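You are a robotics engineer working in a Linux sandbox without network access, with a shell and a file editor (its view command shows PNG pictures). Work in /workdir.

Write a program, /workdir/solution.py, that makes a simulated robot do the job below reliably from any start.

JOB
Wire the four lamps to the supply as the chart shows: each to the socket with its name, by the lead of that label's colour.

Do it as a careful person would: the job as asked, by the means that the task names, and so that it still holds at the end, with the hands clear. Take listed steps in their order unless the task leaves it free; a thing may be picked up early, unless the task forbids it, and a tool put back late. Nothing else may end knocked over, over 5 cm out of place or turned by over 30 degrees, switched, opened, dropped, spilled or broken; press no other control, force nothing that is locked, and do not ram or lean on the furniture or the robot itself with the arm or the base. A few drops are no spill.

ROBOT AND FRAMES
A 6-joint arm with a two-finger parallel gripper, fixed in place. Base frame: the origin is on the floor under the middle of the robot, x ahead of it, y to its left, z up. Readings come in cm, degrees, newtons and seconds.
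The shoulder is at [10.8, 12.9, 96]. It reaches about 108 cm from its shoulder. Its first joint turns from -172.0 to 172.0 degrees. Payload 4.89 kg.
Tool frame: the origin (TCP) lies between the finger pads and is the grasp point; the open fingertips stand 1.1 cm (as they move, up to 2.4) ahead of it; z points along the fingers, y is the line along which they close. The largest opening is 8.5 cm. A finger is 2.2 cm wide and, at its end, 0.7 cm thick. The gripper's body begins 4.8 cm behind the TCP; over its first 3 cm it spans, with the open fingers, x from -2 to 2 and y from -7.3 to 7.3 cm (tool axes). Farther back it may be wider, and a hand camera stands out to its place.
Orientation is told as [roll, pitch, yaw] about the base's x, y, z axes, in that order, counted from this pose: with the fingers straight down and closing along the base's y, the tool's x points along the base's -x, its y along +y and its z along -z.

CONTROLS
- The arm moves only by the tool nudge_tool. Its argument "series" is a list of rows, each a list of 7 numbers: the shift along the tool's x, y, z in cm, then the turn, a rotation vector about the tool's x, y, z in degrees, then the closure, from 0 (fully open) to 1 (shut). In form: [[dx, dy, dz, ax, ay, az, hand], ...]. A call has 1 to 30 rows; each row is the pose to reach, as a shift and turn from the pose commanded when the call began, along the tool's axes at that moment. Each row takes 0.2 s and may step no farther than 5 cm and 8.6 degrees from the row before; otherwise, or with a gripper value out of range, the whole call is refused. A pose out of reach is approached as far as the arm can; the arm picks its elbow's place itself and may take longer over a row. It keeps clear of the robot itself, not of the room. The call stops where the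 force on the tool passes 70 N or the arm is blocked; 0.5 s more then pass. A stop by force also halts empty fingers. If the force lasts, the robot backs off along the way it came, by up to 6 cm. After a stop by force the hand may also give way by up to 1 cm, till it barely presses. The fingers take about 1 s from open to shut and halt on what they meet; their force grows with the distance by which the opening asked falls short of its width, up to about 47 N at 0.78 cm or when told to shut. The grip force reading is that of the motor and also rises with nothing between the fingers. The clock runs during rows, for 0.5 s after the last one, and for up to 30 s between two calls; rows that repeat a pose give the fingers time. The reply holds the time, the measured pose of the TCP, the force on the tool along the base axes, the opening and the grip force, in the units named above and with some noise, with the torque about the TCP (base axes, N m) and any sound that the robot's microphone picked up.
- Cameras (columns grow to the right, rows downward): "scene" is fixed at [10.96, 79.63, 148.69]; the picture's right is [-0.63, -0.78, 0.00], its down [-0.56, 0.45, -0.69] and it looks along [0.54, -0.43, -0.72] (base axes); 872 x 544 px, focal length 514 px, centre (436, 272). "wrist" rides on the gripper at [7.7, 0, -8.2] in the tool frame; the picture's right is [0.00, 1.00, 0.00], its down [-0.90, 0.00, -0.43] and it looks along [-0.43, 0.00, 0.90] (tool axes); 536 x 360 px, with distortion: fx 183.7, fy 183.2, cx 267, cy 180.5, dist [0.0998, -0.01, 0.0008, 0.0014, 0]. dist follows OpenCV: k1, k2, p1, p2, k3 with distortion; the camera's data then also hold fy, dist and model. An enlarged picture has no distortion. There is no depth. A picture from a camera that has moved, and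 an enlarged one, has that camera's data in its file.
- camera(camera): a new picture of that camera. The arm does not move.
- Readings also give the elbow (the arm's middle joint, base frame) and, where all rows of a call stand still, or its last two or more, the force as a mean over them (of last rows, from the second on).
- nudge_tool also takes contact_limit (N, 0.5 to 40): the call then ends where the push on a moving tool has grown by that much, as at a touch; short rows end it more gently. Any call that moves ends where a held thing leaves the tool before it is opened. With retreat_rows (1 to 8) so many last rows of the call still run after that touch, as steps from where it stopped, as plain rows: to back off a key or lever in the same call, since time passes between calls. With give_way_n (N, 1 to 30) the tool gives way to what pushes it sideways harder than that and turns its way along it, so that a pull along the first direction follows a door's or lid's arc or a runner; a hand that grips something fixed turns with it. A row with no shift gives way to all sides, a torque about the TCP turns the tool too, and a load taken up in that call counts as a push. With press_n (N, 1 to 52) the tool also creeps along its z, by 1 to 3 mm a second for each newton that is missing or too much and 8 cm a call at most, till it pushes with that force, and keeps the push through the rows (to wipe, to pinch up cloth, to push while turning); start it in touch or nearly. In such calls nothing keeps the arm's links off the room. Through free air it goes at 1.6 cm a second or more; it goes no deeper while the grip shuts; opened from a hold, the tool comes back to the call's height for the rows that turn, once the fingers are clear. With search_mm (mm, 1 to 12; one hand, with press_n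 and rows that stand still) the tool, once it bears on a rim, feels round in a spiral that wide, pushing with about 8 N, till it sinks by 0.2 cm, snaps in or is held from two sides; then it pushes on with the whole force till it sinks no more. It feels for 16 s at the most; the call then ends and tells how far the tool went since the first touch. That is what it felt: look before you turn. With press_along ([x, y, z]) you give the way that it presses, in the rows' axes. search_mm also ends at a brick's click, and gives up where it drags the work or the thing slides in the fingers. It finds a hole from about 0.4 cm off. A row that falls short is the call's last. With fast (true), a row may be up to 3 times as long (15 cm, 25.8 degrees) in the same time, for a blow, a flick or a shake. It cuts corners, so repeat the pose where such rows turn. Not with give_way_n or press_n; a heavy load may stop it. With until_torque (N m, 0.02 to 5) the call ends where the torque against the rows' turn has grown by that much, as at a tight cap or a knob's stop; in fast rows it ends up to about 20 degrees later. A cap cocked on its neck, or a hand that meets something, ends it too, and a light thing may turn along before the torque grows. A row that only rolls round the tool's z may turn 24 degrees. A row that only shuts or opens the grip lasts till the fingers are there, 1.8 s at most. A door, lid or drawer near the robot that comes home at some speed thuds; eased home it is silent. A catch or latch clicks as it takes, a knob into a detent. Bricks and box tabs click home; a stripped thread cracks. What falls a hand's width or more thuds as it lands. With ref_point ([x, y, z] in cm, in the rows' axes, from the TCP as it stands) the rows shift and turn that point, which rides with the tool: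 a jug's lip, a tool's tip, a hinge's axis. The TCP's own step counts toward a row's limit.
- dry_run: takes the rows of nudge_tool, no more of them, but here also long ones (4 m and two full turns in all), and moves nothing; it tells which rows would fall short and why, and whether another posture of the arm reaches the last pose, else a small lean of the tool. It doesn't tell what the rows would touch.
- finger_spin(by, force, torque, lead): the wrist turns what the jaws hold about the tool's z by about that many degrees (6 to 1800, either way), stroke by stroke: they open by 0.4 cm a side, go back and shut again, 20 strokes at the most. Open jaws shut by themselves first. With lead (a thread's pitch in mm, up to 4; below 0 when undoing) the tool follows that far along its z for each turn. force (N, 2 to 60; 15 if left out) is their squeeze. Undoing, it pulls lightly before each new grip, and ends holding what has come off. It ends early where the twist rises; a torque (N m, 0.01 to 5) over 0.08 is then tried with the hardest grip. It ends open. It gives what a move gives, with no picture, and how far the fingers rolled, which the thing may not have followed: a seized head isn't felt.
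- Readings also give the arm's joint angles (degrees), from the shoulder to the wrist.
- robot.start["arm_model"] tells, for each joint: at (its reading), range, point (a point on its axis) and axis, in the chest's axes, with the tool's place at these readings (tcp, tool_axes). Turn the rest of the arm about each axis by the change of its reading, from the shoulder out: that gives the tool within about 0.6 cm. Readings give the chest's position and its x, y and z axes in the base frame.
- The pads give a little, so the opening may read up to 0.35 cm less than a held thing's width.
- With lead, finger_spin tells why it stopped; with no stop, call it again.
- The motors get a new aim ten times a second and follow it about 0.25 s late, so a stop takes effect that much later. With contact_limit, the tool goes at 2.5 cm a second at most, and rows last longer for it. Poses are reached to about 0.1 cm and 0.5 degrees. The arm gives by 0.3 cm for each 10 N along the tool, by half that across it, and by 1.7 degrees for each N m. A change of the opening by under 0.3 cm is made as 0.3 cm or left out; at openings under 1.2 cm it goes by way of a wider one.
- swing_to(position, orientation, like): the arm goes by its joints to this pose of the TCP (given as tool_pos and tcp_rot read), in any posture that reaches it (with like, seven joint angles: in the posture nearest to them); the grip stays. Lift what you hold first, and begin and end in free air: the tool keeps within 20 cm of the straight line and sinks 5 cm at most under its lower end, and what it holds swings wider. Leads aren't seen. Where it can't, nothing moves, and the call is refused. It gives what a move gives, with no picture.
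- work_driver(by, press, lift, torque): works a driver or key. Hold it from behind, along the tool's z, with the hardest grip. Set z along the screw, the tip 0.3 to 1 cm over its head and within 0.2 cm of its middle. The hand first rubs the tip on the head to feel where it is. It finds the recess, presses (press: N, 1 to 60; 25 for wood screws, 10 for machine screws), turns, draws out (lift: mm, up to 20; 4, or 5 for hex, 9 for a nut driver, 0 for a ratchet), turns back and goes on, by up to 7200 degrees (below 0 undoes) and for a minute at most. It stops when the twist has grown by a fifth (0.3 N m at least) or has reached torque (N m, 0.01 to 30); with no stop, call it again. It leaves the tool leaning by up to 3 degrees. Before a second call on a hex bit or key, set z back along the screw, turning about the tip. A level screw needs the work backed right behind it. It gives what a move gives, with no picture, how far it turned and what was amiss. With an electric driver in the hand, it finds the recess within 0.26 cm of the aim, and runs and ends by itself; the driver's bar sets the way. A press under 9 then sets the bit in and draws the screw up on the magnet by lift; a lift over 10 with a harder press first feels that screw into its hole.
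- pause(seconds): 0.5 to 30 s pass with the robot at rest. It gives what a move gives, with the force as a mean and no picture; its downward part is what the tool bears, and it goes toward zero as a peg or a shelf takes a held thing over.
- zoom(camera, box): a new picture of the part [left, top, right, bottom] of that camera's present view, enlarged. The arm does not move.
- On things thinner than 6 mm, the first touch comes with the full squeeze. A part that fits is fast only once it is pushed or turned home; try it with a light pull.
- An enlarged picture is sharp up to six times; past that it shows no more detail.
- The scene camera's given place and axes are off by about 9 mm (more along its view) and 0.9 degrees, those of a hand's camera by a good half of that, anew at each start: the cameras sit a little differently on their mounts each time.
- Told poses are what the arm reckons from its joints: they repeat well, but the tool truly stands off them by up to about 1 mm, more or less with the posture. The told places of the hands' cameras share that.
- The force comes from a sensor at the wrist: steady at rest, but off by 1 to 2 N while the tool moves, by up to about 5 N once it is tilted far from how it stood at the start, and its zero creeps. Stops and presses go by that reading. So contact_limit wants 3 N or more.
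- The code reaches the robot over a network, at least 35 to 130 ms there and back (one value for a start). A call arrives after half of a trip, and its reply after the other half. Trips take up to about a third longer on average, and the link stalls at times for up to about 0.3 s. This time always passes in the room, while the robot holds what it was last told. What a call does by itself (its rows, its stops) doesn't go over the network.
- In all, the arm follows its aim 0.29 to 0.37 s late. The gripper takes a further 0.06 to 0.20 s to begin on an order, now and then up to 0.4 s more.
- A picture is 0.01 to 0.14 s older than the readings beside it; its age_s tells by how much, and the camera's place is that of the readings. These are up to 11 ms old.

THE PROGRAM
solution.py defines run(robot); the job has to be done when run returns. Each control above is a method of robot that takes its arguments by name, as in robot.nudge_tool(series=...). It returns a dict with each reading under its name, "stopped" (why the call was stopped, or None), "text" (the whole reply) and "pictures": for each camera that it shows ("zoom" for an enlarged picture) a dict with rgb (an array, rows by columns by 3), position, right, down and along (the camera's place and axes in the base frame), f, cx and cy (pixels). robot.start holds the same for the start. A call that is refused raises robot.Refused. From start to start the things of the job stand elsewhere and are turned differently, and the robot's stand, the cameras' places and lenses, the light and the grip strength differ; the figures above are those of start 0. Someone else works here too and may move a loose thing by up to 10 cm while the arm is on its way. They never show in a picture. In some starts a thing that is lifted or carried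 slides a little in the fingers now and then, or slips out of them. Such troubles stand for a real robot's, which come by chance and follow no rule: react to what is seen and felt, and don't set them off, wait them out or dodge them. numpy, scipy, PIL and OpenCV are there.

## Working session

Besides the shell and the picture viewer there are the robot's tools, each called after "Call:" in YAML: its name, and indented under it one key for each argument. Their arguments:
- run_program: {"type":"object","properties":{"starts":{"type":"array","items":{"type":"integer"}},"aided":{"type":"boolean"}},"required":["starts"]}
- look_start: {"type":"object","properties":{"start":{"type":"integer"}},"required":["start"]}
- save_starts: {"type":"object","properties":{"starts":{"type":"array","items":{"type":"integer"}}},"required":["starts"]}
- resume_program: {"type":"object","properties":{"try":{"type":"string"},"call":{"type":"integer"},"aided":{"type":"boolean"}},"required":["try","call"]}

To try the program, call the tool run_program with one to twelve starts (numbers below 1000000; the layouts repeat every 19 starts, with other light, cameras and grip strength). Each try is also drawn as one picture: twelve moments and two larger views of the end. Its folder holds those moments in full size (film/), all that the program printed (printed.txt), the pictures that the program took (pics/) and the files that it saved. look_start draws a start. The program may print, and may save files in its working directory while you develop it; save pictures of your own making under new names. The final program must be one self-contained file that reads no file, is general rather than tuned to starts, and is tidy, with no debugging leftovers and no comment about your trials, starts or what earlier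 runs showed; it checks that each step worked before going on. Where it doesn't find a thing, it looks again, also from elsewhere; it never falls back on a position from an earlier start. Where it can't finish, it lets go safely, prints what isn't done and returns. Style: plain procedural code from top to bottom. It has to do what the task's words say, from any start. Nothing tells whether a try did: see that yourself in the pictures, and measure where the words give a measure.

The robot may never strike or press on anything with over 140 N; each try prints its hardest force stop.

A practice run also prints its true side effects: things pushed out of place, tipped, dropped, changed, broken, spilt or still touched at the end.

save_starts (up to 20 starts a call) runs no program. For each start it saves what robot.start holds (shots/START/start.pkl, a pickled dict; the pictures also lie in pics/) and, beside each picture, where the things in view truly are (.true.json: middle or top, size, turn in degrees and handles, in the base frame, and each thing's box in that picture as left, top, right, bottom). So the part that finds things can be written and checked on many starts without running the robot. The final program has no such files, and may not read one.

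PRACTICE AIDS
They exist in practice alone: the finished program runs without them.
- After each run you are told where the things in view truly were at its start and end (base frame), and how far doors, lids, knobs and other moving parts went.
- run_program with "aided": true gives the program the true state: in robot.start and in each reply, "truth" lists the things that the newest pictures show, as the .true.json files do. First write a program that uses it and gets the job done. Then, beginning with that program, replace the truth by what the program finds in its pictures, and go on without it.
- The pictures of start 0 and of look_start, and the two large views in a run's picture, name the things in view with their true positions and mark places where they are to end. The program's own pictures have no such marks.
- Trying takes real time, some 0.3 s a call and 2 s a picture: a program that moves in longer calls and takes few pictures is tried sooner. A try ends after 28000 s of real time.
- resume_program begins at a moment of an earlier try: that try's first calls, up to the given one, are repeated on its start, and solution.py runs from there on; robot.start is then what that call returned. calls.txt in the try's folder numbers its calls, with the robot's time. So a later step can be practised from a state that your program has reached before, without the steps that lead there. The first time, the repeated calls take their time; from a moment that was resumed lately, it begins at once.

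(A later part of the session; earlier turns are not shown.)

View /workdir/dev/v.png

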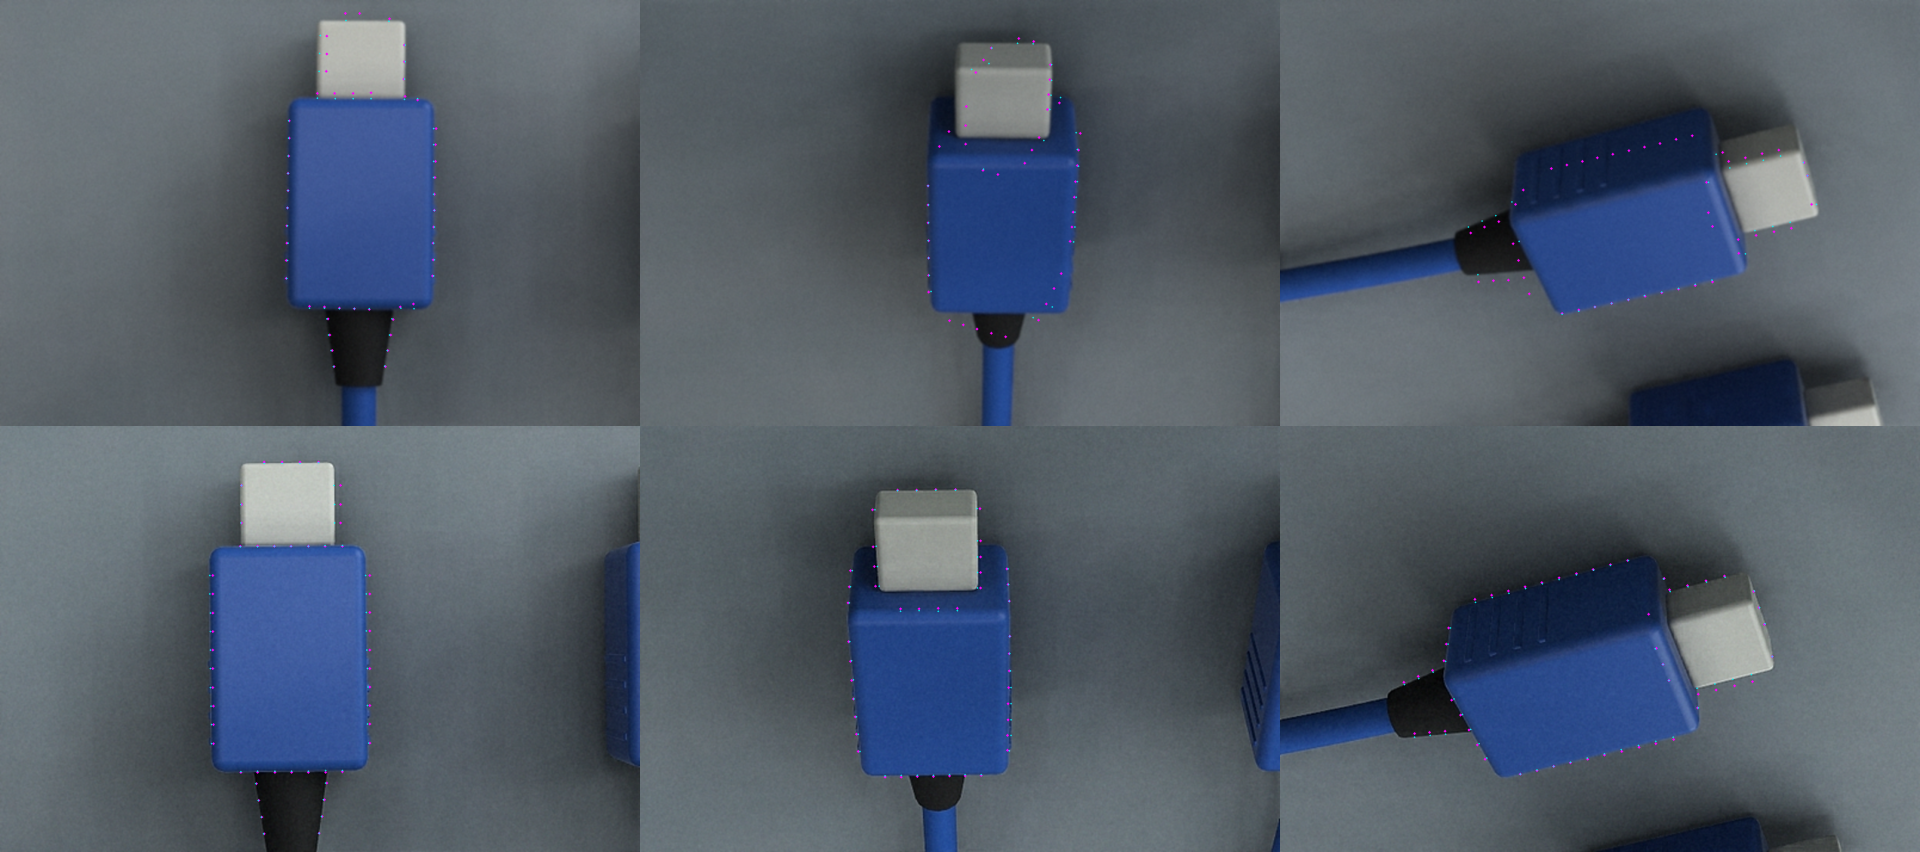

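```bash
cd /workdir && ls && wc -l src/*.py dev/*.py && cat src/a_base.py src/b_strips.py
```

```text
dev
pics
runs
shots
solution.py
src
start0
  208 src/a_base.py
  142 src/b_strips.py
  178 src/c_plugs.py
  181 src/d_arm.py
   88 src/e_find.py
  106 src/f_plan.py
  226 src/g_work.py
    6 dev/build.py
   84 dev/cal1.py
   27 dev/cal2.py
   21 dev/cal3.py
   28 dev/draw.py
   27 dev/e1.py
   13 dev/e2.py
   22 dev/e3.py
   52 dev/e4.py
   14 dev/e5.py
   43 dev/e6.py
   35 dev/e7.py
   22 dev/e8.py
   11 dev/grid.py
   75 dev/hooks.py
   90 dev/lib0.py
    5 dev/load.py
   14 dev/mont.py
    2 dev/one.py
    8 dev/t.py
    9 dev/tr.py
 1737 total
"""Wire four lamps to the supply, each by the lead of its label's colour.

Units are cm, degrees and newtons. A plug's axes are its width, its thickness
and the way its nose points; its place is the middle of its coloured body.
"""
from itertools import combinations, permutations, product

import cv2
import numpy as np
from scipy.ndimage import gaussian_filter1d, map_coordinates
from scipy.optimize import least_squares
from scipy.spatial import cKDTree
from scipy.spatial.transform import Rotation, Slerp

UP = np.array([0.0, 0.0, 1.0])
HUES = {"red": (2, 13), "yellow": (51, 13), "green": (136, 24), "blue": (-138, 22)}

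# The two socket strips: socket pitch, label size, label-to-socket distance, height over the bench,
# and their solid parts, told from the middle of the label row (half length, front, back, height).
STRIPS = {
    "supply": {"pitch": 6.0, "label": (5.2, 1.5), "reach": 3.2, "height": 4.2,
               "parts": [(12.35, -1.25, 5.75, 4.2), (14.5, 1.0, 3.5, 0.5)]},
    "lamp": {"pitch": 8.0, "label": (6.0, 1.5), "reach": 2.8, "height": 3.4,
             "parts": [(15.75, -1.3, 4.45, 3.4), (16.5, -2.25, 14.25, 0.45), (15.3, 5.4, 12.1, 5.3)]},
}
LAMP_BEHIND = 5.95

# The plug: half sizes of body and nose, the sleeve's length and two radii, and the cord's length.
BODY = np.array([0.9, 0.7, 1.3])
NOSE = np.array([0.55, 0.3, 0.5])
SLEEVE = np.array([1.0, 0.45, 0.3])
ROUND = np.array([0.16, 0.06])
CORD = 42.0
CORNERS = np.array(list(product((-1, 1), repeat=3)), float)

# The hand: jaw stroke, fingertip ahead of the TCP, half a finger's width, camera place and axes.
STROKE, TIP, PAD = 8.5, 2.43, 1.1
EYE = np.array([7.7, 0.0, -8.2])
EYE_AXES = np.array([[0.0, -0.9022, -0.4313], [1.0, 0.0, 0.0], [0.0, -0.4313, 0.9022]])

# The arm: TCP to wrist, the wrist's two offsets, and the usable span from shoulder to wrist.
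HAND_LENGTH, WRIST_DROP, WRIST_SIDE, SPAN = 24.2, 10.0, 13.4, (32.0, 80.3)

# Offsets along and across the strip at which the plug is offered to its socket, one after the other.
SEARCH = [(0, 0), (0, 0.1), (0, -0.1), (0, 0), (0, 0.2), (0, -0.2), (0, 0), (0.08, 0.05), (-0.08, -0.05)]

# What is known about this start; filled in as the robot looks and moves.
world = {}


# ---------------------------------------------------------------- geometry

def unit(v):
    v = np.asarray(v, float)
    return v / (np.linalg.norm(v, axis=-1, keepdims=True) + 1e-12)


def heading(degrees):
    a = np.radians(degrees)
    return np.stack([np.cos(a), np.sin(a), 0 * a], -1)


def azimuth(v):
    return np.degrees(np.arctan2(v[..., 1], v[..., 0]))


def turned(vector):
    return Rotation.from_rotvec(vector, degrees=True).as_matrix()


def angle_between(a, b):
    return np.degrees(np.arccos(np.clip(np.sum(unit(a) * unit(b), -1), -1, 1)))


def compose(outer, inner):
    return outer[0] + outer[1] @ inner[0], outer[1] @ inner[1]


def inverse(pose):
    return -pose[1].T @ pose[0], pose[1].T


def shifted(pose, shift):
    return pose[0] + shift, pose[1]


def placed(pose, local):
    return pose[0] + local @ pose[1].T


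def turn_between(a, b):
    return np.degrees(np.arccos(np.clip((np.sum(a * b, (-2, -1)) - 1) / 2, -1, 1)))


def tool_axes(head, slant):
    """Camera toward the azimuth head; the fingers swing that way from straight down by slant."""
    h, a = heading(head), np.radians(slant)
    z = h * np.sin(a) - UP * np.cos(a)
    x = h * np.cos(a) + UP * np.sin(a)
    return np.column_stack([x, np.cross(z, x), z])


# ---------------------------------------------------------------- pictures

def view_of(picture):
    """A picture with its camera as told: place, axes as columns, lens."""
    axes = np.column_stack([picture["right"], picture["down"], picture["along"]])
    left, _, right = np.linalg.svd(axes)
    dist = picture.get("dist")
    return {"rgb": np.ascontiguousarray(picture["rgb"]), "at": np.array(picture["position"], float),
            "axes": left @ right, "f": np.array([picture["f"], picture.get("fy", picture["f"])]),
            "c": np.array([picture["cx"], picture["cy"]]),
            "dist": None if dist is None else np.array(dist, float), "maps": {}}


def remounted(view, mount):
    """The view with its camera shifted and turned on its mount."""
    return {**view, "at": view["at"] + view["axes"] @ mount[:3], "axes": view["axes"] @ turned(mount[3:])}


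def project(view, points):
    q = (np.asarray(points, float) - view["at"]) @ view["axes"]
    depth = np.maximum(q[..., 2], 1e-3)
    x, y = q[..., 0] / depth, q[..., 1] / depth
    if view["dist"] is not None:
        k1, k2, p1, p2, k3 = view["dist"]
        r2 = np.minimum(x * x + y * y, 4.0)
        g = 1 + r2 * (k1 + r2 * (k2 + r2 * k3))
        x, y = (x * g + 2 * p1 * x * y + p2 * (r2 + 2 * x * x),
                y * g + p1 * (r2 + 2 * y * y) + 2 * p2 * x * y)
    return np.stack([x, y], -1) * view["f"] + view["c"]


def rays(view, pixels):
    q = (np.asarray(pixels, float).reshape(-1, 2) - view["c"]) / view["f"]
    if view["dist"] is not None:
        q = cv2.undistortPointsIter(q[:, None], np.eye(3), view["dist"], None, None, (3, 30, 1e-6))[:, 0]
    return unit(np.column_stack([q, np.ones(len(q))]) @ view["axes"].T)


def on_level(view, pixels, z):
    d = rays(view, pixels)
    return view["at"] + d * ((z - view["at"][2]) / np.minimum(d[:, 2], -1e-3))[:, None]


def in_picture(view, pixels, margin=0):
    size = np.array(view["rgb"].shape[1::-1])
    return np.all((pixels >= margin) & (pixels <= size - 1 - margin), -1)


def sample(image, pixels):
    return map_coordinates(image, [pixels[..., 1], pixels[..., 0]], order=1, mode="nearest")


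def layer(view, name):
    """A map made from the picture: "light", a colour's saturation, or ("chroma", colour)."""
    maps = view["maps"]
    if not maps:
        f = cv2.GaussianBlur(view["rgb"].astype(np.float32), (0, 0), 0.7)
        few = f[::4, ::4].reshape(-1, 3)
        grey = few[(np.ptp(few, axis=1) < 0.2 * few.max(1)) & (few.max(1) > 60)]
        if len(grey) > 200:
            cast = grey.mean(0)
            f = f * (cast.mean() / cast)
        a, b = f[..., 0] - (f[..., 1] + f[..., 2]) / 2, (f[..., 1] - f[..., 2]) * 0.866
        hue, maps["light"] = np.degrees(np.arctan2(b, a)), f.max(-1)
        maps["any"] = np.hypot(a, b) / (maps["light"] + 15)
        for colour, (middle, spread) in HUES.items():
            off = np.abs((hue - middle + 180) % 360 - 180)
            maps[colour] = maps["any"] * np.clip((spread - off) / 4 + 0.5, 0, 1)
            maps["chroma", colour] = np.hypot(a, b) * np.clip((2 * spread + 10 - off) / (spread + 10), 0, 1)
    return maps[name]


def find_edges(view, name, pixels, normals, reach, sign, run=3.0):
    """How far along its normal from each pixel the map steps up (sign 1), down (-1) or either way (0),
    and how steeply."""
    across = np.arange(-reach - 2, reach + 2.01, 0.5)
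    sideways = normals[:, None, None, ::-1] * [-1, 1] * np.linspace(-run, run, 7)[:, None, None]
    grid = pixels[:, None, None] + sideways + normals[:, None, None] * across[:, None]
    slope = 2 * gaussian_filter1d(sample(layer(view, name), grid).mean(1), 1.6, axis=1, order=1, mode="nearest")
    slope = slope * sign if sign else np.abs(slope)
    peak = np.zeros(slope.shape, bool)
    peak[:, 3:-3] = (slope[:, 3:-3] >= slope[:, 2:-4]) & (slope[:, 3:-3] >= slope[:, 4:-2])
    k = np.clip(np.argmax(slope * peak * np.exp(-0.7 * (across / reach) ** 2), 1), 1, len(across) - 2)
    each = np.arange(len(pixels))
    before, at, after = slope[each, k - 1], slope[each, k], slope[each, k + 1]
    offset = across[k] + np.clip(0.25 * (before - after) / np.minimum(before - 2 * at + after, -1e-9), -0.5, 0.5)
    return offset, np.where(peak[each, k] & in_picture(view, pixels, 3), np.maximum(at, 0), 0)


def outward(view, points, tangents, middle):
    """The pixels of points on an outline, and the outline's normals there, away from the middle."""
    pixels = project(view, points)
    normals = unit(project(view, points + 0.01 * tangents) - pixels)[:, ::-1] * [-1, 1]
    return pixels, normals * np.sign(np.sum(normals * (pixels - project(view, middle)), -1))[:, None]


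def patches(mask, least):
    """Convex outlines of a mask's patches, with their middles."""
    found = []
    for contour in cv2.findContours(mask.astype(np.uint8), cv2.RETR_EXTERNAL, cv2.CHAIN_APPROX_NONE)[0]:
        hull = cv2.convexHull(contour)
        m = cv2.moments(hull)
        if m["m00"] >= least:
            found.append((np.array([m["m10"], m["m01"]]) / m["m00"], hull[:, 0].astype(float)))
    return found


# ---------------------------------------------------------------- the socket strips

def label_rows(view):
    """Evenly spaced rows of the four label colours, laid on a level 100 cm under the camera."""
    spots = {}
    for colour in HUES:
        strength = layer(view, colour)
        middles = []
        for threshold in (0.12, 0.2, 0.32):
            mask = cv2.morphologyEx((strength > threshold).astype(np.uint8), cv2.MORPH_CLOSE, np.ones((3, 3)))
            middles += [middle for middle, _ in patches(mask, 12)]
        if not middles:
            return []
        spots[colour] = on_level(view, np.array(middles), view["at"][2] - 100)[:, :2]
    rows = []
    for order in permutations(HUES):
        first, last = spots[order[0]][:, None], spots[order[3]][None]
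        pitch = np.linalg.norm(last - first, axis=-1) / 3
        miss = sum(np.linalg.norm((first + (last - first) * k / 3)[:, :, None] - spots[order[k]], axis=-1).min(-1)
                   for k in (1, 2)) / (pitch + 1e-6)
        for i, j in np.argwhere((miss < 0.22) & (pitch > 3) & (pitch < 40)):
            rows.append({"order": order, "middle": (first[i, 0] + last[0, j]) / 2, "pitch": pitch[i, j],
                         "along": unit(last[0, j] - first[i, 0]), "miss": miss[i, j]})
    return rows


def find_strips(view):
    """Rough places of the supply and the lamp strip from one picture, or None."""
    best, least = None, 0.6
    wide, narrow = STRIPS["lamp"]["pitch"], STRIPS["supply"]["pitch"]
    for lamp, supply in permutations(label_rows(view), 2):
        along = lamp["along"]
        gap = (lamp["middle"] - supply["middle"]) * wide / lamp["pitch"]
        ratio = supply["pitch"] / lamp["pitch"] * wide / narrow
        skew = np.linalg.norm(supply["along"] - along)
        if abs(ratio - 1.02) > 0.09 or skew > 0.15 or abs(gap @ along) > 8:
            continue
        cost = lamp["miss"] + supply["miss"] + 3 * abs(ratio - 1.02) + skew
        if 8 < gap @ [-along[1], along[0]] < 22 and cost < least:
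            best, least = {"lamp": lamp, "supply": supply}, cost
    if best is None:
        return None
    drop = 100 * wide / best["lamp"]["pitch"] + STRIPS["lamp"]["height"]
    strips = {}
    for name, row in best.items():
        down = drop - STRIPS[name]["height"]
        middle = view["at"][:2] + (row["middle"] - view["at"][:2]) * down / 100
        strips[name] = {"order": row["order"], "middle": np.r_[middle, view["at"][2] - down],
                        "yaw": float(azimuth(row["along"]))}
    return strips


def strip_point(strip, along, across, up=0.0):
    """A point told from the middle of a strip's label row."""
    return (strip["middle"] + np.multiply.outer(along, heading(strip["yaw"]))
            + np.multiply.outer(across, heading(strip["yaw"] + 90)) + np.multiply.outer(up, UP))


def place_in_row(name, strip, colour):
    return (strip["order"].index(colour) - 1.5) * STRIPS[name]["pitch"]


def label_corners(name, strip, colour):
    length, width = STRIPS[name]["label"]
    return strip_point(strip, place_in_row(name, strip, colour) + np.array([-1, 1, 1, -1]) * length / 2,
                       np.array([-1, -1, 1, 1]) * width / 2)


def socket_of(name, colour):
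    strip = world["strips"][name]
    return strip_point(strip, place_in_row(name, strip, colour), STRIPS[name]["reach"])



def label_outline(name, colour):
    """Points round a label, told from the middle of its row, and the outline's direction at each."""
    length, width = STRIPS[name]["label"]
    points, tangents = [], []
    for side in (-1, 1):
        points += [[k * length, side * width / 2, 0] for k in np.linspace(-0.42, 0.42, 8)]
        points += [[side * length / 2, k * width, 0] for k in np.linspace(-0.25, 0.25, 4)]
        tangents += [[1, 0, 0]] * 8 + [[0, 1, 0]] * 4
    return np.array(points) + [place_in_row(name, world["strips"][name], colour), 0, 0], np.array(tangents, float)


def label_marks(view, name, colour, reach):
    """Where the picture shows that label's edges, within reach (cm) of where they are expected."""
    strip = world["strips"][name]
    local, tangents = label_outline(name, colour)
    points = strip_point(strip, *local.T)
    pixels, normals = outward(view, points, tangents @ turned(UP * strip["yaw"]).T, points.mean(0))
    scale = view["f"][0] / np.linalg.norm(points.mean(0) - view["at"])
    offset, steep = find_edges(view, ("chroma", colour), pixels, normals, max(reach * scale, 1.5), -1, 0.2 * scale)
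    seen = (steep > 3) & (steep > 0.5 * np.percentile(steep, 80))
    return local[seen], normals[seen], (pixels + normals * offset[:, None])[seen]


def label_middle(view, name, colour):
    """The pixel at the middle of that label, if the picture shows it whole near where it is expected."""
    corners = project(view, label_corners(name, world["strips"][name], colour))
    if not in_picture(view, corners).all():
        return None
    area, length = cv2.contourArea(corners.astype(np.float32)), np.linalg.norm(corners[0] - corners[2])
    mask = cv2.morphologyEx((layer(view, colour) > 0.2).astype(np.uint8), cv2.MORPH_CLOSE, np.ones((3, 3)))
    near = [middle for middle, hull in patches(mask, 0.75 * area)
            if cv2.contourArea(hull.astype(np.float32)) < 1.4 * area
            and np.linalg.norm(middle - corners.mean(0)) < 0.55 * length]
    return min(near, key=lambda m: np.linalg.norm(m - corners.mean(0))) if near else None


def calibrate(views):
    """Fit the hand camera's mount and both strips to the labels in several pictures; gives the miss in pixels."""
    strips = world["strips"]

    def adopt(x):
        world["mount"] = x[:6]
        for strip, part in zip(strips.values(), x[6:].reshape(-1, 4)):
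            strip["middle"], strip["yaw"] = part[:3], part[3]
        return [remounted(view, x[:6]) for view in views]

    def misses(x, marks):
        mounted = adopt(x)
        parts = [np.sum((project(mounted[k], strip_point(strips[name], *local.T)) - pixels) * normals, -1)
                 for k, name, local, normals, pixels in marks]
        return np.concatenate(parts + [0.3 * x[:6]])

    x = np.concatenate([world["mount"]] + [np.r_[strip["middle"], strip["yaw"]] for strip in strips.values()])
    for reach in (None, None, 0.25, 0.12, 0.1):
        marks = []
        for (k, view), name, colour in product(enumerate(adopt(x)), strips, HUES):
            if reach:
                marks.append((k, name, *label_marks(view, name, colour, reach)))
            elif (middle := label_middle(view, name, colour)) is not None:
                local = [[place_in_row(name, strips[name], colour), 0, 0]] * 2
                marks.append((k, name, np.array(local), np.eye(2), np.array([middle] * 2)))
        if len(marks) < 3 * len(views):
            return np.inf
        fit = least_squares(misses, x, args=(marks,), loss="cauchy", f_scale=0.4 if reach else 2.0, max_nfev=25)
        x = fit.x
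    adopt(x)
    return np.median(np.abs(fit.fun)) if len(fit.fun) > 60 * len(views) else np.inf
```

```bash
cd /workdir && cat src/c_plugs.py src/d_arm.py
```

```text
# ---------------------------------------------------------------- plugs in pictures

def plug_parts():
    """Body, nose and sleeve in the plug's axes: the corners of each, and the radius that rounds it."""
    ring = heading(np.arange(0, 360, 30))
    return {"body": (CORNERS * (BODY - ROUND[0]), ROUND[0]),
            "nose": (CORNERS * (NOSE + UP * 0.1 - ROUND[1]) + UP * (BODY[2] + NOSE[2] - 0.1), ROUND[1]),
            "sleeve": (np.vstack([ring * SLEEVE[1] - UP * BODY[2],
                                  ring * SLEEVE[2] - UP * (BODY[2] + SLEEVE[0])]), 0.0)}


def depth_inside(hull, pixels):
    return np.array([cv2.pointPolygonTest(hull, (float(x), float(y)), True) for x, y in pixels])


def plug_outline(view, plug):
    """Points on the visible outline of each part, in the plug's axes, with the outline's direction."""
    eye = (view["at"] - plug[0]) @ plug[1]
    scale = view["f"][0] / np.linalg.norm(eye)
    outline, hulls = {}, {}
    for part, (corners, radius) in plug_parts().items():
        ring = corners[cv2.convexHull(project(view, placed(plug, corners)).astype(np.float32),
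                                      returnPoints=False)[:, 0]]
        points, tangents, rim = [np.zeros((0, 3))], [np.zeros((0, 3))], []
        for a, b in zip(ring, np.roll(ring, -1, 0)):
            out = unit(np.cross(b - a, a - eye))
            out *= radius * np.sign(out @ (a - corners.mean(0)))
            count = int(np.linalg.norm(np.cross(b - a, unit(a - eye))) / 0.22)
            points.append(a + out + np.outer((np.arange(count) + 1) / (count + 1), b - a))
            tangents.append(np.tile(unit(b - a), (count, 1)))
            rim += [a + out, b + out]
        points, tangents = np.vstack(points), np.vstack(tangents)
        bare = (points[:, 2] > BODY[2] + 0.1) | (part != "nose")
        outline[part] = points[bare], tangents[bare], corners.mean(0)
        hulls[part] = cv2.convexHull(project(view, placed(plug, np.array(rim))).astype(np.float32))
    nearest = "nose" if eye[2] > BODY[2] else "sleeve" if eye[2] < -BODY[2] else "body"
    for part, (points, tangents, middle) in outline.items():
        cover = nearest if part in ("body", nearest) else "body"
        if cover != part and len(points):
            shown = depth_inside(hulls[cover], project(view, placed(plug, points))) < -0.1 * scale
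            outline[part] = points[shown], tangents[shown], middle
    return outline, scale


def plug_marks(view, colour, plug, reach):
    """Per part: outline points, their normals, the pixels where the picture shows them, and which it shows."""
    outline, scale = plug_outline(view, plug)
    steps = {"body": (("chroma", colour), -1, 1.5), "nose": ("light", 0, 2.0), "sleeve": ("light", 1, 2.0)}
    marks = {}
    for part, (local, tangents, middle) in outline.items():
        if len(local):
            name, sign, least = steps[part]
            pixels, normals = outward(view, placed(plug, local), tangents @ plug[1].T, placed(plug, middle))
            span = max(reach * scale, 1.5)
            if part == "body" and reach > 0.1:
                name, least = colour, 0.02
            offset, steep = find_edges(view, name, pixels, normals, span, sign, 0.09 * scale)
            marks[part] = local, normals, pixels + normals * offset[:, None], steep > least
    return marks, scale


def fit_plug(views, colour, plug, slack=(2, 2, 2, 40, 40, 40), frame=np.eye(3), reaches=(0.3, 0.2, 0.1, 0.06)):
    """Refine a plug's pose on the pictures' edges; slack is how far it may well lie off along and
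    about the frame's axes. Also gives, per part, the share of its outline that the pictures bear out."""
    weight = 1 / np.array(slack, float)

    def moved(x):
        return plug[0] + frame @ x[:3], turned(frame @ x[3:]) @ plug[1]

    def misses(x, marks, blur):
        pose = moved(x)
        gaps = np.concatenate([np.sum((project(view, placed(pose, local)) - pixels) * normals, -1) / scale
                               for view, scale, local, normals, pixels in marks]) / blur
        return np.concatenate([0.7 * gaps / (1 + gaps ** 2) ** 0.35, weight * x])

    x = np.zeros(6)
    for reach in reaches:
        marks = []
        for view in views:
            parts, scale = plug_marks(view, colour, moved(x), reach)
            marks += [(view, scale, *(a[seen] for a in found)) for *found, seen in parts.values()]
        x = least_squares(misses, x, args=(marks, 0.3 * reach), x_scale=[1, 1, 1, 30, 30, 30], max_nfev=8).x
    borne = {part: [] for part in plug_parts()}
    for view in views:
        parts, scale = plug_marks(view, colour, moved(x), 0.08)
        for part, (local, normals, pixels, seen) in parts.items():
            gaps = np.sum((project(view, placed(moved(x), local)) - pixels) * normals, -1)
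            borne[part] += list(seen & (np.abs(gaps) < max(0.035 * scale, 1.0)))
    return moved(x), {part: np.sum(hits) / max(len(hits), 3) for part, hits in borne.items()}


def disc(diameter):
    size = max(int(diameter / 2 + 0.5), 1) * 2 + 1
    return cv2.getStructuringElement(cv2.MORPH_ELLIPSE, (size, size))


def loose_mask(view, colour):
    """The pixels of that colour, without its labels, the lamps and its seated plugs."""
    mask = (layer(view, colour) > 0.2).astype(np.uint8)
    strips, known = world["strips"], []
    for name, strip in strips.items():
        size = np.r_[np.add(STRIPS[name]["label"], 0.5) / 2, 0.1]
        known.append(strip_point(strip, *(CORNERS * size + [place_in_row(name, strip, colour), 0, 0]).T))
        if (name, colour) in world["seated"]:
            known.append(socket_of(name, colour) + (CORNERS * (BODY + 0.25) + UP * BODY[2]) @ world["board"].T)
    if colour in ("red", "yellow"):
        ring = heading(np.arange(0, 360, 20))
        dome = np.vstack([ring * 3.3 - UP * 1.5, ring * 3.3 + UP * 0.6, ring * 2.4 + UP * 1.9])
        known += [socket_of("lamp", other) + LAMP_BEHIND * world["board"][:, 1] + dome for other in HUES]
    for points in known:
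        if ((points - view["at"]) @ view["axes"][:, 2]).min() > 2:
            cv2.fillConvexPoly(mask, cv2.convexHull(project(view, points).round().astype(np.int32)), 0)
    return mask


def body_patches(mask, others, scale, breadth):
    """Patches of a mask that are too broad for a cord; other cords may lie across them."""
    mask = mask | (cv2.morphologyEx(mask, cv2.MORPH_CLOSE, disc(0.6 * scale)) & others)
    core = cv2.morphologyEx(mask, cv2.MORPH_OPEN, disc(breadth * scale))
    return patches(cv2.dilate(core, disc(0.4 * scale)) & mask, 1.2 * scale ** 2)


def plug_guesses(views, hulls, middle):
    """The likeliest turns of a plug whose body shows those outlines."""
    k = np.arange(500) + 0.5
    height = 1 - k / 250
    noses = heading(137.508 * k) * np.sqrt(1 - height ** 2)[:, None] + np.outer(height, UP)
    level = unit(np.cross(UP, noses))
    rolls = np.radians(np.arange(0, 180, 15))[:, None, None]
    widths = (level * np.cos(rolls) + np.cross(noses, level) * np.sin(rolls)).reshape(-1, 3)
    noses = np.tile(noses, (len(rolls), 1))
    axes = np.stack([widths, np.cross(noses, widths), noses], -1)
    ways, cost = heading(np.arange(0, 180, 15))[:, :2], np.zeros(len(axes))
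    for view, hull in zip(views, hulls):
        lens = ways @ (project(view, middle + 0.1 * np.eye(3)) - project(view, middle)).T / 0.1
        scale = np.linalg.norm(lens, axis=1)
        spans = np.abs(lens @ axes) @ (BODY - ROUND[0]) / scale + ROUND[0]
        cost += np.abs(spans - np.ptp(hull @ ways.T, axis=0) / 2 / scale).mean(1)
        light = layer(view, "light")
        dark = np.clip(2.5 - 4 * light / np.median(light), 0, 1) * (layer(view, "any") < 0.25)
        for end in (1, -1):
            points = middle + np.multiply.outer(end * np.array([1.55, 1.8, 2.05]), noses)
            cost += 0.06 * end * sample(dark, project(view, points)).mean(0)
    guesses = []
    for i in np.argsort(cost)[:400]:
        if all(axes[i][:, 2] @ other[:, 2] < 0.9 or abs(axes[i][:, 0] @ other[:, 0]) < 0.85 for other in guesses):
            guesses.append(axes[i])
    return guesses[:3]


def likeness(borne):
    return (2 * borne["body"] + borne["nose"] + borne["sleeve"]) / 4


def plug_in(views, colour, near):
    """The pose of the plug that two or more of the pictures show near that place, or None."""
    spots, scales = [], [view["f"][0] / ((near - view["at"]) @ view["axes"][:, 2]) for view in views]
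    for view, scale in zip(views, scales):
        spots.append(body_patches(loose_mask(view, colour), layer(view, "any") > 0.2, scale, 0.85))
    meets = []
    for i, j in combinations(range(len(views)), 2):
        for (first, _), (second, _) in product(spots[i], spots[j]):
            ways, eyes = np.vstack([rays(views[i], first), rays(views[j], second)]), [views[i]["at"], views[j]["at"]]
            ends = eyes + ways * np.linalg.lstsq(ways.T * [1, -1], eyes[1] - eyes[0])[0][:, None]
            miss, middle = np.linalg.norm(ends[0] - ends[1]), ends.mean(0)
            seen = [(view, hull) for view, scale, found in zip(views, scales, spots) for pixel, hull in found
                    if np.linalg.norm(pixel - project(view, middle)) < 0.5 * scale]
            if len(seen) > 1 and -0.3 < middle[2] - world["bench"] < 14:
                meets.append((np.linalg.norm(middle - near) + 4 * miss - 2 * len(seen), middle, seen))
    for _, middle, seen in sorted(meets, key=lambda meet: meet[0])[:3]:
        shown, hulls = zip(*seen)
        fits = [fit_plug(shown, colour, (middle, axes)) for axes in plug_guesses(shown, hulls, middle)]
        plug, borne = max(fits, key=lambda fit: likeness(fit[1]))
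        if likeness(borne) > 0.55:
            return plug
    return None


# ---------------------------------------------------------------- where the arm can go

def posture(at, axes):
    """For tool poses: the line from the shoulder to the wrist, and the last joint's angle."""
    x, z = axes[..., 0], axes[..., 2]
    wrist = at - HAND_LENGTH * z - world["shoulder"]
    lean = np.arcsin(np.minimum(WRIST_SIDE / np.linalg.norm(wrist[..., :2], axis=-1), 1))
    side = heading(azimuth(wrist) - np.degrees(lean) + 90)
    out = unit(np.cross(z, side))
    roll = np.degrees(np.arctan2(np.sum(np.cross(x, out) * z, -1), -np.sum(out * x, -1)))
    return wrist - WRIST_DROP * out - WRIST_SIDE * side, roll


def reachable(at, axes, spare=0.0):
    arm, roll = posture(at, axes)
    span = np.linalg.norm(arm, axis=-1)
    return (span > SPAN[0]) & (span < SPAN[1] - spare) & (np.abs(roll) < 166) & (axes[..., 2, 2] < -0.3)


def hand_balls(opening):
    """The hand as balls in the tool frame: x, y, z and radius. The first twelve are the fingertips."""
    gap, tip = opening / 2, TIP - 0.03 * max(opening - 2, 0) ** 2
    balls = [[x, side * (gap + y), tip, 0] for side in (-1, 1) for x in (-PAD, 0, PAD) for y in (0, 0.7)]
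    for back, out, half in ((0.8, 0.7, PAD), (1.6, 0.9, PAD), (2.4, 1.5, PAD), (3.7, 2.0, 1.4), (5.2, 3.2, 1.9)):
        balls += [[x, side * (gap + y), tip - back, 0.1] for side in (-1, 1) for x in (-half, half) for y in (0, out)]
    balls += [[x, y, z, 1.3] for x in (-1, 1) for y, z in ((-5.4, -5.2), (5.4, -5.2), (-4.5, -7.5), (4.5, -7.5))]
    balls += [[0, 0, -6.5, 2.4], [0, 0, -10.5, 4.3], [0, 0, -14, 4.3], [0, 0, -18, 4.6], [0, 0, -HAND_LENGTH, 7.5]]
    balls += [[-4.6, y, z, 1.4] for y in (-1.3, 1.3) for z in (-10.3, -12.3)]
    balls += [[*EYE, 2.0], [5.2, 0, -10, 1.8]]
    return np.array(balls)


def solids():
    """What stands on the bench, as boxes: a strip, and the box's middle and half size in its axes."""
    boxes = []
    for name, strip in world["strips"].items():
        for half, front, back, height in STRIPS[name]["parts"]:
            boxes.append((strip, [0, (front + back) / 2, height / 2 - STRIPS[name]["height"]],
                          [half, (back - front) / 2, height / 2]))
    for name, colour in world["seated"]:
        strip = world["strips"][name]
        u, v = place_in_row(name, strip, colour), STRIPS[name]["reach"]
        boxes += [(strip, [u, v, BODY[2]], BODY), (strip, [u, v, 3.4], [0.4, 0.4, 0.9])]
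    return boxes


def room_at(points):
    """How far points are from the strips, the seated plugs and the place of the chart behind the lamps."""
    local = {id(strip): (points - strip["middle"]) @ turned(UP * strip["yaw"]) for strip in world["strips"].values()}
    u, v, height = np.moveaxis(local[id(world["strips"]["lamp"])] + UP * STRIPS["lamp"]["height"], -1, 0)
    room = np.maximum.reduce([np.abs(u) - 33, (14 + 0.25 * height - v) * 0.97, height - 28])
    for strip, middle, half in solids():
        out = np.abs(local[id(strip)] - middle) - half
        room = np.minimum(room, np.linalg.norm(np.maximum(out, 0), axis=-1) + np.minimum(out.max(-1), 0))
    return room


def clearances(at, axes, opening, load=()):
    """For tool poses: the hand's least distance from what stands on the bench, and from the bench."""
    balls = np.vstack([hand_balls(opening), *load])
    points = at[..., None, :] + balls[:, :3] @ np.swapaxes(axes, -1, -2)
    return (room_at(points) - balls[:, 3]).min(-1), (points[..., 2] - balls[:, 3]).min(-1) - world["bench"]


def straight(start, end, count=40):
    """Poses along a straight line, within reach, the last joint turning the way that its range allows."""
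    k = np.linspace(0, 1, count)[:, None]
    swing = unit(np.cross(start[1][:, 2], end[1][:, 2])) * angle_between(start[1][:, 2], end[1][:, 2])
    at, axes = start[0] + k * (end[0] - start[0]), turned(k * swing) @ start[1]
    roll = posture(*start)[1] * (1 - k[:, 0]) + posture(*end)[1] * k[:, 0]
    if turn_between(start[1], end[1]) < 10:
        return at, turned(k * Rotation.from_matrix(end[1] @ start[1].T).as_rotvec(degrees=True)) @ start[1]
    axes = axes @ turned(np.outer(roll - posture(at, axes)[1], UP))
    arm = posture(at, axes)[0]
    over = np.maximum(np.linalg.norm(arm, axis=1) - SPAN[1] - 0.3, 0)
    return at - 1.1 * unit(arm * [1, 1, 0]) * over[:, None], axes


def raised(pose, z):
    """That pose at least that high, drawn toward the robot if it would be out of reach."""
    at = np.r_[pose[0][:2], max(z, pose[0][2])]
    for _ in range(4):
        arm = posture(at, pose[1])[0]
        at = at - unit(arm * [1, 1, 0]) * max(np.linalg.norm(arm) - SPAN[1] - 0.2, 0)
    return at, pose[1]


# ---------------------------------------------------------------- moving and looking

def tool():
    """The tool's pose, in the frame of the hand camera's told places."""
    reply = world["reply"]
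    axes = Rotation.from_euler("xyz", reply["tcp_rot"], degrees=True).as_matrix() @ np.diag([-1.0, 1.0, -1.0])
    return np.array(reply["tool_pos"]) + world["offset"], axes


def send(robot, rows, **options):
    closure = float(np.clip(1 - world["opening"] / STROKE, 0, 1))
    world["reply"] = robot.nudge_tool(series=[[*map(float, row), closure] for row in rows], **options)
    world["heard"] += str(world["reply"].get("heard", ""))
    return world["reply"]


def force():
    return np.array(world["reply"].get("mean force", world["reply"]["contact_force"]), float)


def set_jaws(robot, opening):
    world["opening"] = opening
    return send(robot, [np.zeros(6)])["grip_width"]


def step(robot, shift, holds=2):
    """Shift the commanded pose by a little, in base axes, and let it settle."""
    return send(robot, [np.r_[shift @ tool()[1], 0, 0, 0]] * (1 + holds))


def follow(robot, poses, pace=4.6, holds=1, **options):
    """Go straight from pose to pose, at most pace cm a row. False if something stopped the hand."""
    legs = [straight(a, b) for a, b in zip([tool()] + poses, poses)]
    at, axes = (np.concatenate(part) for part in zip(*legs))
    effort = np.maximum(np.linalg.norm(np.diff(at, axis=0), axis=1) / pace, turn_between(axes[1:], axes[:-1]) / 8)
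    effort = np.r_[0, np.cumsum(effort + 1e-6)]
    marks = np.linspace(0, effort[-1], int(effort[-1]) + 2)[1:]
    at = np.column_stack([np.interp(marks, effort, part) for part in at.T])
    axes = Slerp(effort, Rotation.from_matrix(axes))(marks).as_matrix()
    for first in range(0, len(at), 26):
        here, frame = tool() if first == 0 else (at[first - 1], axes[first - 1])
        rows = np.column_stack([(at[first:first + 26] - here) @ frame,
                                Rotation.from_matrix(frame.T @ axes[first:first + 26]).as_rotvec(degrees=True)])
        last = first + 26 >= len(at)
        if send(robot, list(rows) + [rows[-1]] * (holds * last), **options)["stopped"]:
            return False
    return True


def travel(robot, goal, height=21.0, pace=4.6, load=(), via=()):
    """Rise, cross at least that high over the bench, clear of all that stands there, and come down."""
    start = tool()
    for z in world["bench"] + np.arange(height, 42, 2.0):
        poses = [raised(pose, z) for pose in (start, *via, goal)]
        at, axes = (np.concatenate(part) for part in zip(*[straight(a, b, 20) for a, b in zip(poses, poses[1:])]))
        if min(room.min() for room in clearances(at, axes, max(world["opening"], 2), load)) > 1.0:
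            break
    arrived = follow(robot, poses + [goal], pace)
    return arrived and np.linalg.norm(tool()[0] - goal[0]) < 1 and turn_between(tool()[1], goal[1]) < 4


def enlarged(robot, camera, box):
    return view_of(robot.zoom(camera=camera, box=[float(edge) for edge in box])["pictures"]["zoom"])


def look(robot, points, mounted=True):
    """A picture by the hand camera, enlarged so that it just holds the points."""
    at, axes = compose(tool(), (EYE, EYE_AXES))
    lens = remounted({**world["lens"], "at": at, "axes": axes}, world["mount"])
    pixels, size = project(lens, points), np.array(lens["rgb"].shape[1::-1])
    extent = size * np.clip(np.max((np.ptp(pixels, axis=0) + 2) / size), 1 / 6, 0.9)
    corner = np.clip((pixels.min(0) + pixels.max(0) - extent) / 2, 0, size - extent)
    view = enlarged(robot, "wrist", [*corner, *(corner + extent)])
    view["tool"] = compose((view["at"], view["axes"]), inverse((EYE, EYE_AXES)))
    world["offset"] = view["tool"][0] - world["reply"]["tool_pos"]
    return remounted(view, world["mount"]) if mounted else view


def camera_at(place, head, slant):
    axes = tool_axes(head, slant)
    return place - axes @ EYE, axes


def viewpoint(target, outward_by, sideways_by, height):
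    """A tool pose from which the camera sees the target, offset from it as seen from the robot, or None."""
    out = unit((target - world["shoulder"]) * [1, 1, 0])
    for ahead in outward_by - np.arange(0, 40, 3.0):
        place = target + ahead * out + sideways_by * np.cross(UP, out) + height * UP
        pose = camera_at(place, azimuth(-out), np.clip(15 + np.degrees(np.arctan2(ahead, height)), -35, 25))
        if reachable(*pose, 0.5) and clearances(*pose, STROKE)[0] > 3:
            return pose
    return None
```

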